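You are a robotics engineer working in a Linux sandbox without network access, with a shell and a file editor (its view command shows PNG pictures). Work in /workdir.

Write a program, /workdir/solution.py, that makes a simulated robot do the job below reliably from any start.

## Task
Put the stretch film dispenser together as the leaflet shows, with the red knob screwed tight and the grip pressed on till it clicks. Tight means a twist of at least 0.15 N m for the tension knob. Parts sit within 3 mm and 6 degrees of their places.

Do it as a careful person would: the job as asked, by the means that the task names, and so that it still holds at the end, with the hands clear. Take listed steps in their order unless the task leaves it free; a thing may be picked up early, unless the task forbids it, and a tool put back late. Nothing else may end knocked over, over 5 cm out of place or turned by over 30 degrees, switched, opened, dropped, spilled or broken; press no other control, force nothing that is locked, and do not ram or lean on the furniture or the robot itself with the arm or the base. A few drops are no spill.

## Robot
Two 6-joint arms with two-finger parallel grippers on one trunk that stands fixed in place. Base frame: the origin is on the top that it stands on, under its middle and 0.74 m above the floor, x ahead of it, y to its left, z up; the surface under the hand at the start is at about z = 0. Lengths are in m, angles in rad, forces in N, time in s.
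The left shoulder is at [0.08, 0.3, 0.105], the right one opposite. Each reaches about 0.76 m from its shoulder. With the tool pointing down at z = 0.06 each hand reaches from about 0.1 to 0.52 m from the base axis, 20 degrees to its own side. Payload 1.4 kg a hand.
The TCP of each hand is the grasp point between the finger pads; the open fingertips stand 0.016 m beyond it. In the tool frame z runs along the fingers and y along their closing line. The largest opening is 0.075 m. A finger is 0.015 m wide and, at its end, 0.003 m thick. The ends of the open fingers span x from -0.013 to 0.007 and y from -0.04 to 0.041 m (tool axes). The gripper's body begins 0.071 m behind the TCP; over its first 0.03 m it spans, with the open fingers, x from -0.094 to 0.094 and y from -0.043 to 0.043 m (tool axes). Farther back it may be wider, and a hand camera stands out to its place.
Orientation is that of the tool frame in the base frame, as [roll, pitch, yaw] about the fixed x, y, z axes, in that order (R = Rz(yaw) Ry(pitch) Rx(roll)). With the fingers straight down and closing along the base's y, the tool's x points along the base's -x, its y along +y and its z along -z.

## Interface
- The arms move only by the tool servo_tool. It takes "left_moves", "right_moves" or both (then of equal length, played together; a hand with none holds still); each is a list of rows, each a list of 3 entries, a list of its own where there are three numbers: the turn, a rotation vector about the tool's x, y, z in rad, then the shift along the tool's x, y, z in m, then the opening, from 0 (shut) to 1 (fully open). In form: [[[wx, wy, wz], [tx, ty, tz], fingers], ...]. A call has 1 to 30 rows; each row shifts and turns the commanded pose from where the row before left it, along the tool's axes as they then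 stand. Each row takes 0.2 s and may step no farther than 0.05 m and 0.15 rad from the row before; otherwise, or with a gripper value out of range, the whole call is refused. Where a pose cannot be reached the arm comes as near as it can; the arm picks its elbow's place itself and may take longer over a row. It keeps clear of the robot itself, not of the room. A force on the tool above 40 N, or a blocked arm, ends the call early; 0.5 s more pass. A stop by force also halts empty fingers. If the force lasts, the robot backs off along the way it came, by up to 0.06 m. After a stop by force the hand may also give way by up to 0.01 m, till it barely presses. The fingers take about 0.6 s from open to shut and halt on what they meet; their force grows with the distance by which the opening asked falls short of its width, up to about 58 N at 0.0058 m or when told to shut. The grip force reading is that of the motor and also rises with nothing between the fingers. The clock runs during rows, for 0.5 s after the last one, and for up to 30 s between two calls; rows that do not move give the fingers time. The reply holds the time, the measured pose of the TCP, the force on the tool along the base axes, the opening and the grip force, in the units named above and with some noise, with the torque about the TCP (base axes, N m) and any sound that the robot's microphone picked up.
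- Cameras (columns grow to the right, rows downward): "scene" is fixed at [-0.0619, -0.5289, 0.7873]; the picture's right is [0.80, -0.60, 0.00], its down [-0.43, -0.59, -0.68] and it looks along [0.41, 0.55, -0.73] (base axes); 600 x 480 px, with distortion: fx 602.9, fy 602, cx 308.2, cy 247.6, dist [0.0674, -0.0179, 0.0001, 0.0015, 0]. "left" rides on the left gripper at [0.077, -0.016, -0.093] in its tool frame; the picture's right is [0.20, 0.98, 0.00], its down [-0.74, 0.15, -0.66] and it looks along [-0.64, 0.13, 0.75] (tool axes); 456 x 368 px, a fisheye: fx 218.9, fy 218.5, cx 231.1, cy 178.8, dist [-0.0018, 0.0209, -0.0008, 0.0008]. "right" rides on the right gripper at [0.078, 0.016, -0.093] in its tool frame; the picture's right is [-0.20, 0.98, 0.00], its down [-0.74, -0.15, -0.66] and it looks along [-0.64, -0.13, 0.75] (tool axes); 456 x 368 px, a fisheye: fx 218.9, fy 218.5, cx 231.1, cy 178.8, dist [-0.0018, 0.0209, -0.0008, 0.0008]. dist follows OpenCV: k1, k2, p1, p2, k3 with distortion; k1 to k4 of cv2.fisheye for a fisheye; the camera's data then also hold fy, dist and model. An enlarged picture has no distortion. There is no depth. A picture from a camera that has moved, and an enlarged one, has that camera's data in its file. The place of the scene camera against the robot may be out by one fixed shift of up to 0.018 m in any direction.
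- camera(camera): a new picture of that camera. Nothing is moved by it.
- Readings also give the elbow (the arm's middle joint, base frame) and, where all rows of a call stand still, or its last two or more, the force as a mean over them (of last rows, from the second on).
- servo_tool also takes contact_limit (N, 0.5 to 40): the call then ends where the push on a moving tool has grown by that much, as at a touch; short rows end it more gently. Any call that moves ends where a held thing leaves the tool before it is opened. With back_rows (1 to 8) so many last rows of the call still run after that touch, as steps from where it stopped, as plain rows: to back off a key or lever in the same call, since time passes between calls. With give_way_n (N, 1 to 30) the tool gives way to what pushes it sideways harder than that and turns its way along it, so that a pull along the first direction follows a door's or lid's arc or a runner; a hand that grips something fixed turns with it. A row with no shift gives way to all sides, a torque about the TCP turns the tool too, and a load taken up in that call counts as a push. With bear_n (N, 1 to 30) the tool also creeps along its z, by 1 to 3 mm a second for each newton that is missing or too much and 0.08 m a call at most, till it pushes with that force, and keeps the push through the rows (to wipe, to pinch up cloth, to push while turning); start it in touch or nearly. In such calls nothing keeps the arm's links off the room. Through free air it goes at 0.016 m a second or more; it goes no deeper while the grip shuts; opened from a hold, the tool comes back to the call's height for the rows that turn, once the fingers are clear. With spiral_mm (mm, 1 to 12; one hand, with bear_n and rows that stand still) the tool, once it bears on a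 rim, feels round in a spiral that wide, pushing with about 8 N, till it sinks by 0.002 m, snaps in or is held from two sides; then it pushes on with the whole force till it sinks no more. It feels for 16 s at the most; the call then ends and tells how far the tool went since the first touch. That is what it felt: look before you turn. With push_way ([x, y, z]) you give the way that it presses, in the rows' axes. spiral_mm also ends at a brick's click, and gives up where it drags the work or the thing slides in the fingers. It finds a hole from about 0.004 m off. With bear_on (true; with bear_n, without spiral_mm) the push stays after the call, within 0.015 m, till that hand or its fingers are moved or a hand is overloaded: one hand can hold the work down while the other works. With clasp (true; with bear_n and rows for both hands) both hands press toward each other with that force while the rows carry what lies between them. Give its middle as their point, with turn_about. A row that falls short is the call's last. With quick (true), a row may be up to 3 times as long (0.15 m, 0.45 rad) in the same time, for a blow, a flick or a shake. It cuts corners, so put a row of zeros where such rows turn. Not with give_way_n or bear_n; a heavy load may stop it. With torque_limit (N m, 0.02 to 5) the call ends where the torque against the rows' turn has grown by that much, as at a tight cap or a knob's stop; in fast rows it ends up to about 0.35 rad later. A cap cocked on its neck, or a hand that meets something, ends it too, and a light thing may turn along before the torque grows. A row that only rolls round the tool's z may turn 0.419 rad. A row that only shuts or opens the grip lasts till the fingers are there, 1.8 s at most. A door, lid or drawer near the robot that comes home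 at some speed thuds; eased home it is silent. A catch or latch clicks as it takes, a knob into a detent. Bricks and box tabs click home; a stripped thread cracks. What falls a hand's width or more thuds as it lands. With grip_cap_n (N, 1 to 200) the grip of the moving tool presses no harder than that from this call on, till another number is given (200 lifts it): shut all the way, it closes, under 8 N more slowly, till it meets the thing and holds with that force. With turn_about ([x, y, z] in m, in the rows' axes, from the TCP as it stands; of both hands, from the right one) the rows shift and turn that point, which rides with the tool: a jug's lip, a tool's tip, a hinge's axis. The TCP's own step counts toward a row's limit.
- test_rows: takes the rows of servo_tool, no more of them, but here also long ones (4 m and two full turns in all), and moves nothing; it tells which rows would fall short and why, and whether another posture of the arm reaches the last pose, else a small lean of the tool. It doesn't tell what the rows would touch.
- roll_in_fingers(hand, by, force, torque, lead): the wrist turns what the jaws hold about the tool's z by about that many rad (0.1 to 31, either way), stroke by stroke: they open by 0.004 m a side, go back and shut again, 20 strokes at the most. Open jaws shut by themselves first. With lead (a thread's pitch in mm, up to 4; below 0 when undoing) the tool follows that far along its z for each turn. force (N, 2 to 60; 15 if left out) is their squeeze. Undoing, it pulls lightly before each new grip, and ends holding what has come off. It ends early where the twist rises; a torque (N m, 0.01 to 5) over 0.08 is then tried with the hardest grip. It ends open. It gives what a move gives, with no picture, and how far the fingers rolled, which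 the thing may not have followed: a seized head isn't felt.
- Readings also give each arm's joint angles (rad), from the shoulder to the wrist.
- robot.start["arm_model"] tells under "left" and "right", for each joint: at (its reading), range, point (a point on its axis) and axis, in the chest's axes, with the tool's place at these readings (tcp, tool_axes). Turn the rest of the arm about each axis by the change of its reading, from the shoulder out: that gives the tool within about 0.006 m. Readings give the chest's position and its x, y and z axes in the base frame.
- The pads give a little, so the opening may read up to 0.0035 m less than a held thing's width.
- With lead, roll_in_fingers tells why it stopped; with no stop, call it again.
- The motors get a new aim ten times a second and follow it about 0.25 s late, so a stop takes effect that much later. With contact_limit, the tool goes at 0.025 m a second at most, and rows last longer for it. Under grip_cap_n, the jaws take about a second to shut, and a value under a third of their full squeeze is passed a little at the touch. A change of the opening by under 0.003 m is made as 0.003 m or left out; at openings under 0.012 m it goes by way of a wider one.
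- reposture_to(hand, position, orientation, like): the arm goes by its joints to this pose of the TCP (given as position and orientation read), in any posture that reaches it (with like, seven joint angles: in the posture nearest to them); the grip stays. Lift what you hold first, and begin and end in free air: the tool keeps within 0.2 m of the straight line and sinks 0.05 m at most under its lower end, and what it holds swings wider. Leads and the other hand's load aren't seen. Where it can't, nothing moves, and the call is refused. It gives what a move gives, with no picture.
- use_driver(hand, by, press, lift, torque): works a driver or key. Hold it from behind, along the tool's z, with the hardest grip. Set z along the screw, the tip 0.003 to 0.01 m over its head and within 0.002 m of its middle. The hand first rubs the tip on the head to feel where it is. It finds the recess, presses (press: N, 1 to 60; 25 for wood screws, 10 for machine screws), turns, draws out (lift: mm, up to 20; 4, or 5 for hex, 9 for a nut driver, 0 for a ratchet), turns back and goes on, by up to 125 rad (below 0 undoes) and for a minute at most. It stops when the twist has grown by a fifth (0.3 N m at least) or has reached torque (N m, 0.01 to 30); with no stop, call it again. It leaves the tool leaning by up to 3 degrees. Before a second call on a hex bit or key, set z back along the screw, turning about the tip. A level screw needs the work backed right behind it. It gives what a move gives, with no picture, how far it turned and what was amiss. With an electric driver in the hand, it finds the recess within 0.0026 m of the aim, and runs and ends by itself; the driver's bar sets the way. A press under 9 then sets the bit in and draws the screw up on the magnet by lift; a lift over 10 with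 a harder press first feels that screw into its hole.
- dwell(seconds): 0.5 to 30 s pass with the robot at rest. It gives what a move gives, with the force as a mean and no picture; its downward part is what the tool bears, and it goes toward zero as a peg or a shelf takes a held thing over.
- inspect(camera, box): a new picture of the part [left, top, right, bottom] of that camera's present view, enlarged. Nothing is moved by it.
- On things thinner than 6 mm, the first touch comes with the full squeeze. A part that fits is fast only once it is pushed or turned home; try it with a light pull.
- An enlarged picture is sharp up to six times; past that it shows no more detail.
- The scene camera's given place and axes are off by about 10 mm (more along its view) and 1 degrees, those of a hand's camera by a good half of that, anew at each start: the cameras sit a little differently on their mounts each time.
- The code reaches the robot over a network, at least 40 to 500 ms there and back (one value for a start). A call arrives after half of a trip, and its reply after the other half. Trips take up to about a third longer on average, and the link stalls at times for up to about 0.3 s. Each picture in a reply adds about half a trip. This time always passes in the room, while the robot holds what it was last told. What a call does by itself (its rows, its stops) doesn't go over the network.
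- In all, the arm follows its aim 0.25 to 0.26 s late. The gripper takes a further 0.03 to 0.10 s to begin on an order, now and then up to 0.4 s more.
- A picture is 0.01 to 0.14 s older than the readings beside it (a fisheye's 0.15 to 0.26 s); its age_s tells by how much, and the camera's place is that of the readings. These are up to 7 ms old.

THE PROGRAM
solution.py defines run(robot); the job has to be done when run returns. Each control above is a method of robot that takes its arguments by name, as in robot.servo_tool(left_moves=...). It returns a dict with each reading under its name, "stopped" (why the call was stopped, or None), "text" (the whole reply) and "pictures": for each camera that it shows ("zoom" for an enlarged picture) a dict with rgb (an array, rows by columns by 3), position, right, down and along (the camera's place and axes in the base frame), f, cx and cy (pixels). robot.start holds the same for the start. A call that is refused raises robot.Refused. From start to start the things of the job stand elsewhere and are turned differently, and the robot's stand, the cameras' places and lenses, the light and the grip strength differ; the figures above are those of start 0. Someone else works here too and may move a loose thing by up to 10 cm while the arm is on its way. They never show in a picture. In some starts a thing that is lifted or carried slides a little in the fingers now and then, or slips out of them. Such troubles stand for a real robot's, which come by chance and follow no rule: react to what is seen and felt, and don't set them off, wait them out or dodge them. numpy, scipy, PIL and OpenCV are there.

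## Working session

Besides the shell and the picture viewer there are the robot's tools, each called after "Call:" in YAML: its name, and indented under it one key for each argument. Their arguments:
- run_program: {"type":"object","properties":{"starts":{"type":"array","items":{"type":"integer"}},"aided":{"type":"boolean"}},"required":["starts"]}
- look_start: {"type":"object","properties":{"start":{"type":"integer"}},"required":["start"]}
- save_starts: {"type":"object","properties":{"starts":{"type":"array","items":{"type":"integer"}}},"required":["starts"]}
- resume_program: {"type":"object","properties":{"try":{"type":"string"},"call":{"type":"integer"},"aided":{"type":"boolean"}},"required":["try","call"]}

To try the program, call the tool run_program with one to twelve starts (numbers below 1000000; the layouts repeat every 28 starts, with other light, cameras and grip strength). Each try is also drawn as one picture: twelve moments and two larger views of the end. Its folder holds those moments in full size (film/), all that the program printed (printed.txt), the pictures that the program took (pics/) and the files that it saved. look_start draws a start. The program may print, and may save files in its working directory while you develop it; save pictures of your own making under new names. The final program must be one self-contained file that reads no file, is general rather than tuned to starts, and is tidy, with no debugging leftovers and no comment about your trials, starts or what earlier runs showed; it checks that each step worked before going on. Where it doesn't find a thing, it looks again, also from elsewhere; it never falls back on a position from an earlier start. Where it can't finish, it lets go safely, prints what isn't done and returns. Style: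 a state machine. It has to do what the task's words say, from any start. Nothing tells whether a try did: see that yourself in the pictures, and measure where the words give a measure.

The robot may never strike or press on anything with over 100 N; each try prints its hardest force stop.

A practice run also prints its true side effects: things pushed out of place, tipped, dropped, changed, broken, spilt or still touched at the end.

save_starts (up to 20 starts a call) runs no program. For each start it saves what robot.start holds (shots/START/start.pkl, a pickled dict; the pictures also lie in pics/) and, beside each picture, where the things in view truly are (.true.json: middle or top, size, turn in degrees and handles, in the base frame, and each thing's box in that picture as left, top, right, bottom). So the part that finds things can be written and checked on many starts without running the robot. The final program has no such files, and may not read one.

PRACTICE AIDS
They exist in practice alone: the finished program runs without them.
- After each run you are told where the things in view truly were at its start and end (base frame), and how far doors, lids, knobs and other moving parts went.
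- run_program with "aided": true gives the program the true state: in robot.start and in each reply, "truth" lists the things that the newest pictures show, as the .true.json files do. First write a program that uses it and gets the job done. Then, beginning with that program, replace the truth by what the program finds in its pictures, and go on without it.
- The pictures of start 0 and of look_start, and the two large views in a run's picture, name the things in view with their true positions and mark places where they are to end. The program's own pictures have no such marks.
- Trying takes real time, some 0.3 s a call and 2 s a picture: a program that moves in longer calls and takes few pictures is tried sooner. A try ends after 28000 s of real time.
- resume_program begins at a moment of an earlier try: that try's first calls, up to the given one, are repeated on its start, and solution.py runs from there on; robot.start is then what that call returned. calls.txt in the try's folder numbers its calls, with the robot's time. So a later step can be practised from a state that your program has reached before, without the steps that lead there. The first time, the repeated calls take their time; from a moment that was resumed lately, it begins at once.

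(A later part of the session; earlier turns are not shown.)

Call:
run_program:
  starts: [20,21,22,23,24,25,26,27]
  aided: false

```text
start 20: the program ran to its end; ended at 898 s after 507 calls; force stops 0; side effects: none; picture: runs/032_start20/film.png
truly, at the start (base frame, m): brake disc middle [0.35, 0.01, 0.017], turned -137.0 degrees; black core plug middle [0.325, 0.35, 0.026], turned -90.0 degrees; stretch film roll middle [0.441, 0.354, 0.062], turned -37.0 degrees; orange core plug middle [0.323, -0.277, 0.027], turned 52.0 degrees; thrust collar middle [0.456, 0.032, 0.017], turned -68.0 degrees; tension knob middle [0.352, -0.366, 0.025], turned -55.0 degrees; rubber grip middle [0.426, -0.192, 0.029], turned -65.0 degrees; dispenser frame middle [0.325, 0.115, 0.09], turned -180.0 degrees; orange t-shirt middle [0.605, -0.344, 0.04], its own corners (two of the hem, then the upper outer ends) [[0.561, -0.35, 0.006], [0.606, -0.351, 0.005], [0.661, -0.421, 0.005], [0.591, -0.233, 0.005]], the middle of its top edge [0.652, -0.328, 0.006], 19% lying open; white clothes tub middle [0.607, -0.336, 0.038], turned -90.0 degrees; grey work board middle [0.325, 0.05, 0.009], turned -90.0 degrees; leaflet middle [0.599, 0.08, 0.133], turned -90.0 degrees; bundle of card pads middle [0.606, 0.57, 0.014], turned -87.0 degrees
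truly, at the end (base frame, m): brake disc middle [0.367, 0.115, 0.024], turned -139.0 degrees; black core plug middle [0.366, 0.114, 0.042], turned -137.0 degrees; stretch film roll middle [0.367, 0.114, 0.085], turned -74.0 degrees; orange core plug middle [0.366, 0.114, 0.129], turned 131.0 degrees; thrust collar middle [0.367, 0.114, 0.148], turned -96.0 degrees; tension knob middle [0.366, 0.115, 0.165], turned -25.0 degrees; rubber grip middle [0.268, 0.116, 0.075], turned -68.0 degrees; orange t-shirt middle [0.605, -0.344, 0.04], its own corners (two of the hem, then the upper outer ends) [[0.561, -0.35, 0.006], [0.606, -0.351, 0.005], [0.661, -0.421, 0.005], [0.591, -0.233, 0.005]], the middle of its top edge [0.652, -0.328, 0.006], 19% lying open; dispenser frame middle [0.324, 0.115, 0.09], turned 179.0 degrees; white clothes tub middle [0.607, -0.336, 0.038], turned -90.0 degrees; grey work board middle [0.325, 0.05, 0.009], turned -90.0 degrees
The dispenser is put together.

start 21: the program ran to its end; ended at 877 s after 532 calls; force stops 0; side effects: none; picture: runs/032_start21/film.png
truly, at the start (base frame, m): brake disc middle [0.295, 0.016, 0.017], turned 68.0 degrees; black core plug middle [0.325, 0.4, 0.026], turned -90.0 degrees; stretch film roll middle [0.402, 0.448, 0.062], turned -172.0 degrees; orange core plug middle [0.451, -0.196, 0.027], turned -177.0 degrees; thrust collar middle [0.438, -0.074, 0.017], turned 11.0 degrees; tension knob middle [0.352, -0.237, 0.025], turned -124.0 degrees; rubber grip middle [0.441, -0.286, 0.029], turned 58.0 degrees; dispenser frame middle [0.325, 0.165, 0.09], turned -180.0 degrees; orange t-shirt middle [0.597, -0.297, 0.04], its own corners (two of the hem, then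 the upper outer ends) [[0.553, -0.304, 0.006], [0.598, -0.305, 0.005], [0.652, -0.375, 0.005], [0.584, -0.187, 0.005]], the middle of its top edge [0.644, -0.282, 0.006], 19% lying open; white clothes tub middle [0.599, -0.29, 0.038], turned -90.0 degrees; grey work board middle [0.325, 0.1, 0.009], turned -90.0 degrees; leaflet middle [0.599, 0.13, 0.133], turned -90.0 degrees; bundle of card pads middle [0.606, 0.62, 0.014], turned -87.0 degrees
truly, at the end (base frame, m): black core plug middle [0.367, 0.164, 0.042], turned -136.0 degrees; stretch film roll middle [0.367, 0.164, 0.085], turned 145.0 degrees; orange core plug middle [0.367, 0.164, 0.129], turned -140.0 degrees; thrust collar middle [0.366, 0.165, 0.148], turned 48.0 degrees; tension knob middle [0.367, 0.165, 0.165], turned -76.0 degrees; rubber grip middle [0.269, 0.166, 0.075], turned -160.0 degrees; dispenser frame middle [0.325, 0.165, 0.09], turned 179.0 degrees; orange t-shirt middle [0.597, -0.297, 0.04], its own corners (two of the hem, then the upper outer ends) [[0.553, -0.304, 0.006], [0.598, -0.305, 0.005], [0.652, -0.375, 0.005], [0.584, -0.187, 0.005]], the middle of its top edge [0.644, -0.282, 0.006], 19% lying open; grey work board middle [0.325, 0.1, 0.009], turned -90.0 degrees; white clothes tub middle [0.599, -0.29, 0.038], turned -90.0 degrees
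Setback: there is too little room round the orange core plug
Setback: the orange core plug was not seen where it had been
Setback: the thrust collar is not in the hand
The dispenser is put together.

start 22: the program ran to its end; ended at 945 s after 529 calls; force stops 0; side effects: none; picture: runs/032_start22/film.png
truly, at the start (base frame, m): brake disc middle [0.418, 0.204, 0.017], turned -19.0 degrees; black core plug middle [0.325, 0.35, 0.026], turned -90.0 degrees; stretch film roll middle [0.432, 0.378, 0.062], turned 34.0 degrees; orange core plug middle [0.361, -0.369, 0.027], turned 94.0 degrees; thrust collar middle [0.358, 0.029, 0.017], turned -164.0 degrees; tension knob middle [0.461, -0.326, 0.025], turned -133.0 degrees; rubber grip middle [0.36, -0.186, 0.029], turned -123.0 degrees; dispenser frame middle [0.325, 0.115, 0.09], turned -180.0 degrees; orange t-shirt middle [0.597, -0.347, 0.04], its own corners (two of the hem, then the upper outer ends) [[0.553, -0.354, 0.006], [0.598, -0.355, 0.005], [0.652, -0.425, 0.005], [0.584, -0.237, 0.005]], the middle of its top edge [0.644, -0.332, 0.006], 19% lying open; white clothes tub middle [0.599, -0.34, 0.038], turned -90.0 degrees; grey work board middle [0.325, 0.05, 0.009], turned -90.0 degrees; leaflet middle [0.599, 0.08, 0.133], turned -90.0 degrees; bundle of card pads middle [0.606, 0.57, 0.014], turned -87.0 degrees
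truly, at the end (base frame, m): brake disc middle [0.368, 0.115, 0.024], turned -13.0 degrees; black core plug middle [0.368, 0.115, 0.042], turned -139.0 degrees; stretch film roll middle [0.368, 0.114, 0.085], turned -9.0 degrees; orange core plug middle [0.368, 0.115, 0.129], turned 163.0 degrees; thrust collar middle [0.368, 0.114, 0.148], turned -139.0 degrees; tension knob middle [0.367, 0.115, 0.165], turned -81.0 degrees; rubber grip middle [0.269, 0.116, 0.075], turned -137.0 degrees; dispenser frame middle [0.325, 0.115, 0.09], turned 180.0 degrees; orange t-shirt middle [0.597, -0.347, 0.04], its own corners (two of the hem, then the upper outer ends) [[0.553, -0.354, 0.006], [0.598, -0.355, 0.005], [0.652, -0.425, 0.005], [0.584, -0.237, 0.005]], the middle of its top edge [0.644, -0.332, 0.006], 19% lying open; white clothes tub middle [0.599, -0.34, 0.038], turned -90.0 degrees; grey work board middle [0.325, 0.05, 0.009], turned -90.0 degrees; bundle of card pads middle [0.606, 0.57, 0.014], turned -87.0 degrees
The dispenser is put together.

start 23: the program ran to its end; ended at 884 s after 506 calls; force stops 0; side effects: none; picture: runs/032_start23/film.png
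truly, at the start (base frame, m): brake disc middle [0.305, 0.3, 0.017], turned -90.0 degrees; black core plug middle [0.417, 0.447, 0.026], turned 176.0 degrees; stretch film roll middle [0.384, 0.327, 0.062], turned -130.0 degrees; orange core plug middle [0.415, -0.135, 0.027], turned -90.0 degrees; thrust collar middle [0.35, 0.028, 0.017], turned 170.0 degrees; tension knob middle [0.412, -0.298, 0.025], turned -108.0 degrees; rubber grip middle [0.35, -0.218, 0.029], turned 69.0 degrees; dispenser frame middle [0.325, 0.165, 0.09], turned -180.0 degrees; orange t-shirt middle [0.597, -0.297, 0.04], its own corners (two of the hem, then the upper outer ends) [[0.553, -0.304, 0.006], [0.598, -0.305, 0.005], [0.652, -0.375, 0.005], [0.584, -0.187, 0.005]], the middle of its top edge [0.644, -0.282, 0.006], 19% lying open; white clothes tub middle [0.599, -0.29, 0.038], turned -90.0 degrees; grey work board middle [0.325, 0.1, 0.009], turned -90.0 degrees; leaflet middle [0.599, 0.13, 0.133], turned -90.0 degrees; bundle of card pads middle [0.606, 0.62, 0.014], turned -87.0 degrees
truly, at the end (base frame, m): black core plug middle [0.367, 0.165, 0.042], turned 142.0 degrees; stretch film roll middle [0.368, 0.166, 0.085], turned -160.0 degrees; orange core plug middle [0.367, 0.166, 0.129], turned -62.0 degrees; thrust collar middle [0.367, 0.166, 0.148], turned -170.0 degrees; tension knob middle [0.367, 0.166, 0.165], turned -75.0 degrees; rubber grip middle [0.269, 0.166, 0.075], turned -164.0 degrees; dispenser frame middle [0.325, 0.166, 0.09], turned 180.0 degrees; grey work board middle [0.325, 0.1, 0.009], turned -90.0 degrees; orange t-shirt middle [0.597, -0.297, 0.04], its own corners (two of the hem, then the upper outer ends) [[0.553, -0.304, 0.006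], [0.598, -0.305, 0.005], [0.652, -0.375, 0.005], [0.584, -0.187, 0.005]], the middle of its top edge [0.644, -0.282, 0.006], 19% lying open; white clothes tub middle [0.599, -0.29, 0.038], turned -90.0 degrees
Setback: the orange core plug is not in the hand
The dispenser is put together.

start 24: the program ran to its end; ended at 1149 s after 553 calls; force stops 0; side effects: none; picture: runs/032_start24/film.png
truly, at the start (base frame, m): brake disc middle [0.305, 0.25, 0.017], turned -90.0 degrees; black core plug middle [0.435, 0.388, 0.026], turned 34.0 degrees; stretch film roll middle [0.415, 0.275, 0.062], turned -90.0 degrees; orange core plug middle [0.318, -0.234, 0.027], turned -116.0 degrees; thrust collar middle [0.321, -0.132, 0.017], turned -36.0 degrees; tension knob middle [0.354, -0.336, 0.025], turned 97.0 degrees; rubber grip middle [0.46, -0.292, 0.029], turned -112.0 degrees; orange t-shirt middle [0.597, -0.347, 0.04], its own corners (two of the hem, then the upper outer ends) [[0.553, -0.354, 0.006], [0.598, -0.355, 0.005], [0.652, -0.425, 0.005], [0.584, -0.237, 0.005]], the middle of its top edge [0.644, -0.332, 0.006], 19% lying open; dispenser frame middle [0.325, 0.115, 0.09], turned -180.0 degrees; white clothes tub middle [0.599, -0.34, 0.038], turned -90.0 degrees; grey work board middle [0.325, 0.05, 0.009], turned -90.0 degrees; leaflet middle [0.599, 0.08, 0.133], turned -90.0 degrees; bundle of card pads middle [0.606, 0.57, 0.014], turned -87.0 degrees
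truly, at the end (base frame, m): black core plug middle [0.366, 0.115, 0.042], turned -11.0 degrees; stretch film roll middle [0.367, 0.115, 0.085], turned -127.0 degrees; orange core plug middle [0.367, 0.115, 0.129], turned -46.0 degrees; thrust collar middle [0.367, 0.114, 0.148], turned 3.0 degrees; tension knob middle [0.366, 0.115, 0.165], turned 102.0 degrees; rubber grip middle [0.268, 0.114, 0.075], turned -45.0 degrees; dispenser frame middle [0.324, 0.114, 0.09], turned -180.0 degrees; orange t-shirt middle [0.597, -0.347, 0.04], its own corners (two of the hem, then the upper outer ends) [[0.553, -0.354, 0.006], [0.598, -0.355, 0.005], [0.652, -0.425, 0.005], [0.584, -0.237, 0.005]], the middle of its top edge [0.644, -0.332, 0.006], 19% lying open; white clothes tub middle [0.599, -0.34, 0.038], turned -90.0 degrees; grey work board middle [0.325, 0.05, 0.009], turned -90.0 degrees
Setback: the black core plug was not seen where it had been
The dispenser is put together.

start 25: the program ran to its end; ended at 862 s after 518 calls; force stops 0; side effects: none; picture: runs/032_start25/film.png
truly, at the start (base frame, m): brake disc middle [0.302, 0.034, 0.017], turned -8.0 degrees; black core plug middle [0.325, 0.35, 0.026], turned -90.0 degrees; stretch film roll middle [0.429, 0.315, 0.062], turned -106.0 degrees; orange core plug middle [0.462, -0.201, 0.027], turned -87.0 degrees; thrust collar middle [0.442, -0.098, 0.017], turned 161.0 degrees; tension knob middle [0.372, -0.258, 0.025], turned 82.0 degrees; rubber grip middle [0.303, -0.213, 0.029], turned -15.0 degrees; dispenser frame middle [0.325, 0.115, 0.09], turned -180.0 degrees; orange t-shirt middle [0.604, -0.308, 0.04], its own corners (two of the hem, then the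 upper outer ends) [[0.56, -0.314, 0.006], [0.605, -0.315, 0.005], [0.659, -0.385, 0.005], [0.591, -0.198, 0.005]], the middle of its top edge [0.65, -0.292, 0.006], 19% lying open; white clothes tub middle [0.605, -0.3, 0.038], turned -90.0 degrees; grey work board middle [0.325, 0.05, 0.009], turned -90.0 degrees; leaflet middle [0.599, 0.08, 0.133], turned -90.0 degrees; bundle of card pads middle [0.606, 0.57, 0.014], turned -87.0 degrees
truly, at the end (base frame, m): black core plug middle [0.367, 0.115, 0.042], turned -137.0 degrees; stretch film roll middle [0.367, 0.115, 0.085], turned -142.0 degrees; orange core plug middle [0.367, 0.115, 0.129], turned -16.0 degrees; thrust collar middle [0.368, 0.115, 0.148], turned 166.0 degrees; tension knob middle [0.367, 0.114, 0.165], turned 155.0 degrees; rubber grip middle [0.269, 0.116, 0.075], turned -167.0 degrees; dispenser frame middle [0.325, 0.115, 0.09], turned 179.0 degrees; orange t-shirt middle [0.604, -0.308, 0.04], its own corners (two of the hem, then the upper outer ends) [[0.56, -0.314, 0.006], [0.605, -0.315, 0.005], [0.659, -0.385, 0.005], [0.591, -0.198, 0.005]], the middle of its top edge [0.65, -0.292, 0.006], 19% lying open; white clothes tub middle [0.605, -0.3, 0.038], turned -90.0 degrees; grey work board middle [0.325, 0.05, 0.009], turned -90.0 degrees; bundle of card pads middle [0.606, 0.57, 0.014], turned -87.0 degrees
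Setback: the thrust collar is not in the hand
The dispenser is put together.

start 26: the program ran to its end; ended at 866 s after 516 calls; force stops 0; side effects: none; picture: runs/032_start26/film.png
truly, at the start (base frame, m): brake disc middle [0.396, 0.205, 0.017], turned -170.0 degrees; black core plug middle [0.396, 0.292, 0.026], turned 132.0 degrees; stretch film roll middle [0.431, 0.384, 0.062], turned -105.0 degrees; orange core plug middle [0.34, -0.335, 0.027], turned 20.0 degrees; thrust collar middle [0.429, -0.01, 0.017], turned -122.0 degrees; tension knob middle [0.45, -0.199, 0.025], turned -127.0 degrees; rubber grip middle [0.45, -0.28, 0.029], turned 128.0 degrees; dispenser frame middle [0.325, 0.115, 0.09], turned -180.0 degrees; orange t-shirt middle [0.605, -0.362, 0.04], its own corners (two of the hem, then the upper outer ends) [[0.561, -0.369, 0.006], [0.606, -0.37, 0.005], [0.66, -0.44, 0.005], [0.592, -0.252, 0.005]], the middle of its top edge [0.652, -0.347, 0.006], 19% lying open; white clothes tub middle [0.607, -0.355, 0.038], turned -90.0 degrees; grey work board middle [0.325, 0.05, 0.009], turned -90.0 degrees; leaflet middle [0.599, 0.08, 0.133], turned -90.0 degrees; bundle of card pads middle [0.606, 0.57, 0.014], turned -87.0 degrees
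truly, at the end (base frame, m): brake disc middle [0.367, 0.116, 0.024], turned -175.0 degrees; black core plug middle [0.367, 0.116, 0.042], turned 52.0 degrees; stretch film roll middle [0.367, 0.117, 0.085], turned -154.0 degrees; orange core plug middle [0.367, 0.116, 0.129], turned 111.0 degrees; thrust collar middle [0.368, 0.116, 0.148], turned -142.0 degrees; tension knob middle [0.367, 0.116, 0.165], turned -138.0 degrees; rubber grip middle [0.269, 0.116, 0.075], turned -40.0 degrees; dispenser frame middle [0.325, 0.116, 0.09], turned 180.0 degrees; orange t-shirt middle [0.605, -0.362, 0.04], its own corners (two of the hem, then the upper outer ends) [[0.561, -0.369, 0.006], [0.606, -0.37, 0.005], [0.66, -0.44, 0.005], [0.592, -0.252, 0.005]], the middle of its top edge [0.652, -0.347, 0.006], 19% lying open; white clothes tub middle [0.607, -0.355, 0.038], turned -90.0 degrees; grey work board middle [0.325, 0.05, 0.009], turned -90.0 degrees; bundle of card pads middle [0.606, 0.57, 0.014], turned -87.0 degrees
Setback: the brake disc was not seen where it had been
The dispenser is put together.

start 27: the program ran to its end; ended at 1032 s after 508 calls; force stops 0; side effects: none; picture: runs/032_start27/film.png
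truly, at the start (base frame, m): brake disc middle [0.383, 0.321, 0.017], turned 17.0 degrees; black core plug middle [0.325, 0.45, 0.026], turned -90.0 degrees; stretch film roll middle [0.427, 0.445, 0.062], turned 133.0 degrees; orange core plug middle [0.446, -0.25, 0.027], turned -150.0 degrees; thrust collar middle [0.414, 0.0, 0.017], turned -18.0 degrees; tension knob middle [0.321, -0.19, 0.025], turned 24.0 degrees; rubber grip middle [0.471, -0.154, 0.029], turned -92.0 degrees; orange t-shirt middle [0.597, -0.247, 0.04], its own corners (two of the hem, then the upper outer ends) [[0.553, -0.254, 0.006], [0.598, -0.255, 0.005], [0.652, -0.325, 0.005], [0.584, -0.137, 0.005]], the middle of its top edge [0.644, -0.232, 0.006], 19% lying open; white clothes tub middle [0.599, -0.24, 0.038], turned -90.0 degrees; bundle of card pads middle [0.606, 0.67, 0.014], turned -87.0 degrees; dispenser frame middle [0.325, 0.215, 0.09], turned -180.0 degrees
truly, at the end (base frame, m): brake disc middle [0.366, 0.215, 0.024], turned -1.0 degrees; black core plug middle [0.367, 0.214, 0.042], turned -130.0 degrees; stretch film roll middle [0.367, 0.214, 0.085], turned 81.0 degrees; orange core plug middle [0.367, 0.215, 0.129], turned -119.0 degrees; thrust collar middle [0.368, 0.215, 0.148], turned 13.0 degrees; tension knob middle [0.367, 0.215, 0.165], turned -8.0 degrees; rubber grip middle [0.269, 0.216, 0.075], turned -71.0 degrees; dispenser frame middle [0.325, 0.215, 0.09], turned 179.0 degrees; grey work board middle [0.325, 0.15, 0.009], turned -90.0 degrees; leaflet middle [0.599, 0.18, 0.133], turned -90.0 degrees; orange t-shirt middle [0.597, -0.247, 0.04], its own corners (two of the hem, then the upper outer ends) [[0.553, -0.254, 0.006], [0.598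, -0.255, 0.005], [0.652, -0.325, 0.005], [0.584, -0.137, 0.005]], the middle of its top edge [0.644, -0.232, 0.006], 19% lying open; white clothes tub middle [0.599, -0.24, 0.038], turned -90.0 degrees
Setback: there is too little room round the orange core plug
The dispenser is put together.
```

View /workdir/runs/032_start21/film.png

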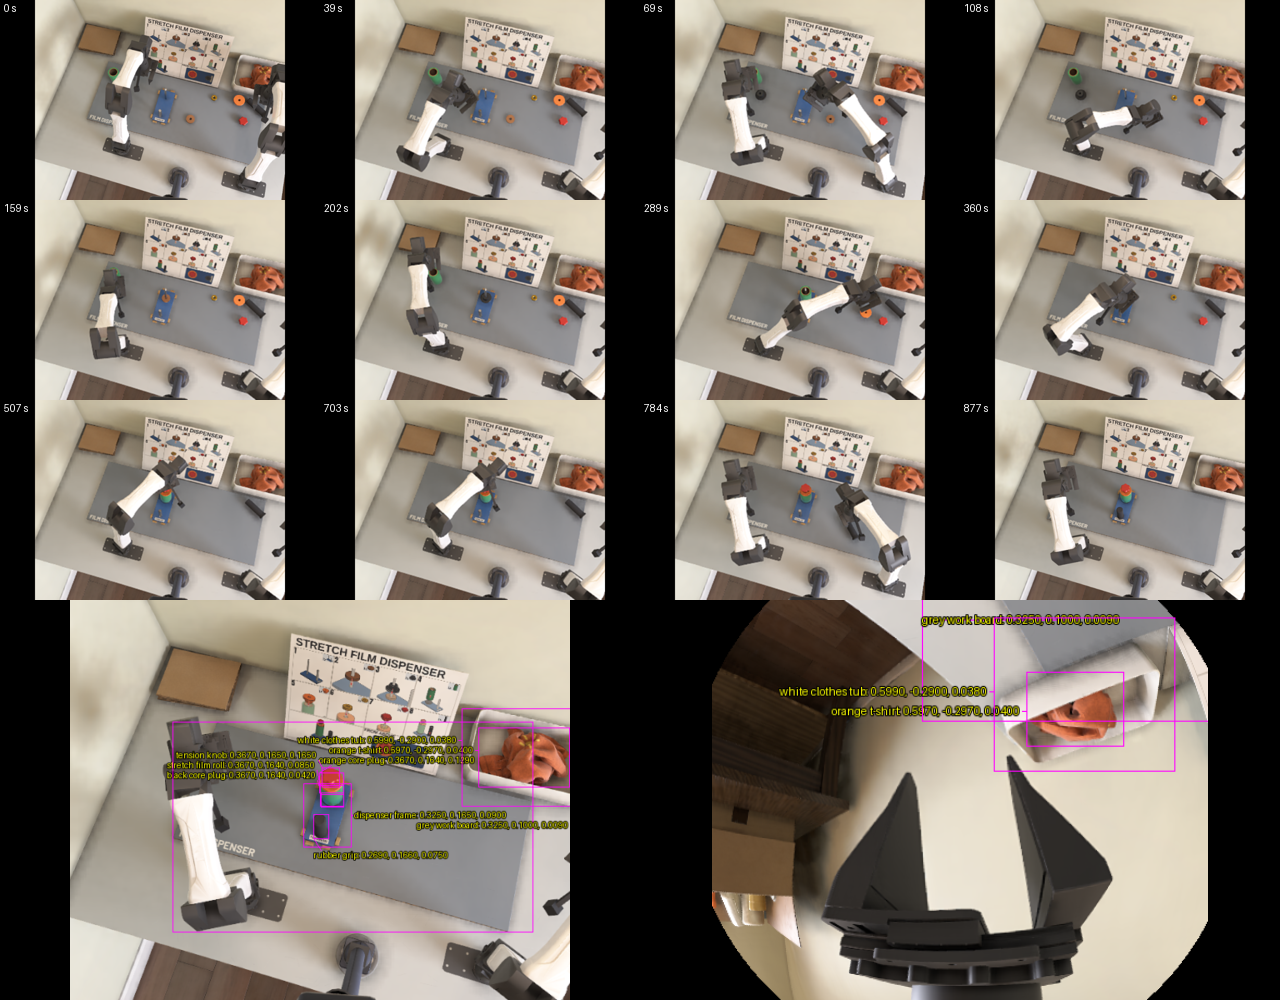

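View /workdir/runs/032_start24/film.png

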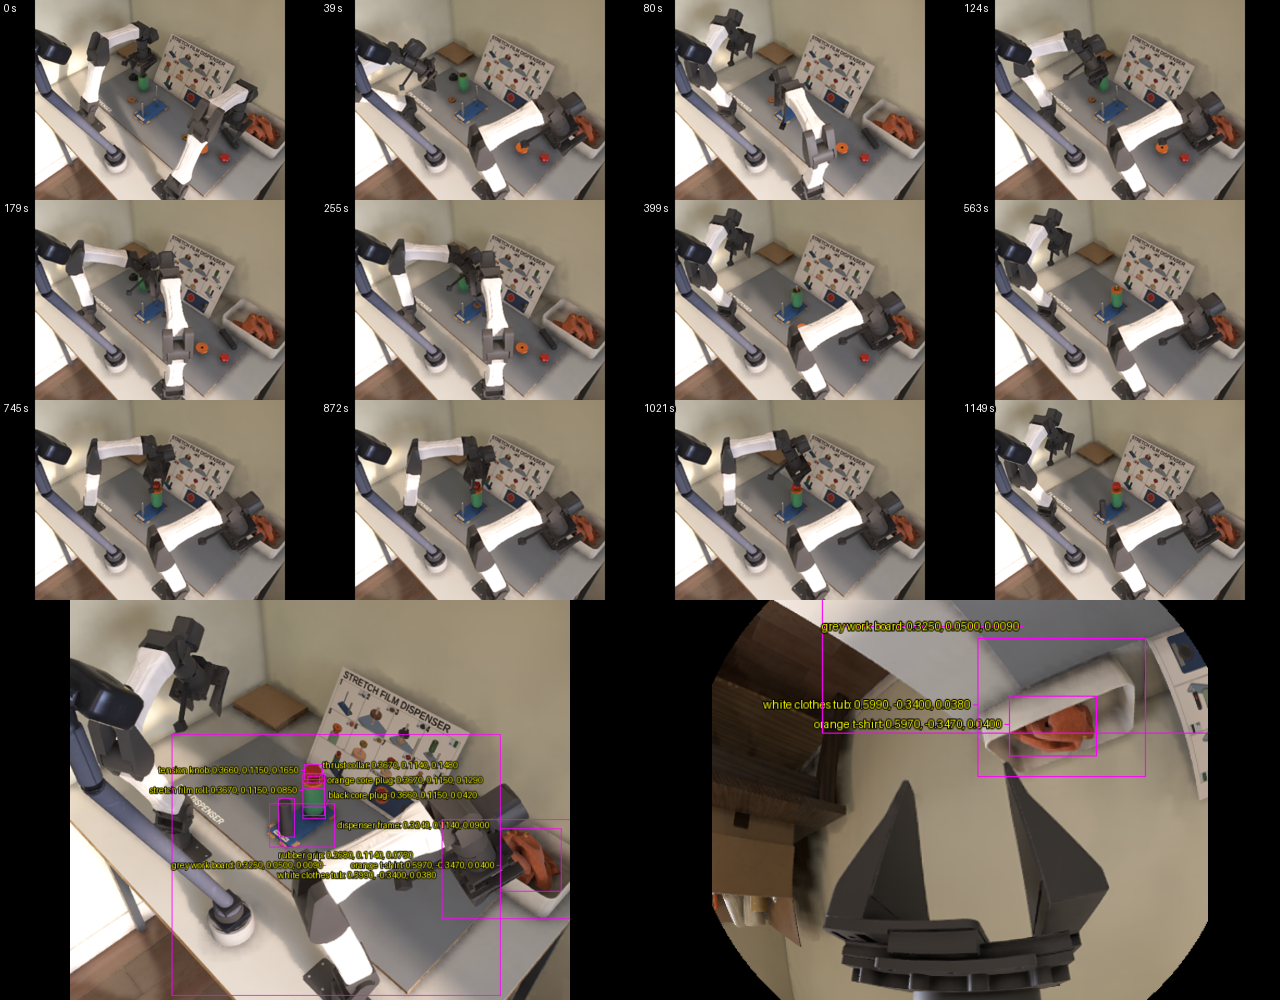

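```bash
cd /workdir && ls runs/032_start24 && tail -5 runs/032_start24/calls.txt | cut -c1-300 && cat tq.py | head -30
```

```text
calls.txt
film
film.png
pics
printed.txt
solution.py
549 1138.8 s servo_tool
550 1140.5 s servo_tool
551 1141.8 s servo_tool
552 1143.2 s servo_tool
553 1148.4 s servo_tool
"""knob torque: tq.py RUNS"""
import sys,glob,re,numpy as np
for r in sys.argv[1:]:
  for d in sorted(glob.glob(f'runs/{r}*')):
    L=open(d+'/log.txt').read(); parts=L.split('== turn_knob')[1:]
    if not parts: continue
    tz=lambda s:[float(x) for x in re.findall(r'(?:twist_knob|line<line n3).* Tz (-?[\d.]+)',s.split('\n== ')[0])]
    free=[tz(p)[0] for p in parts[:-2] if tz(p)]
    print(d[5:],'free %.2f..%.2f'%(min(free),max(free)),'last',tz(parts[-1])[-5:],'sounds',set(re.findall(r'heard: ([^\']*)',L)))
```

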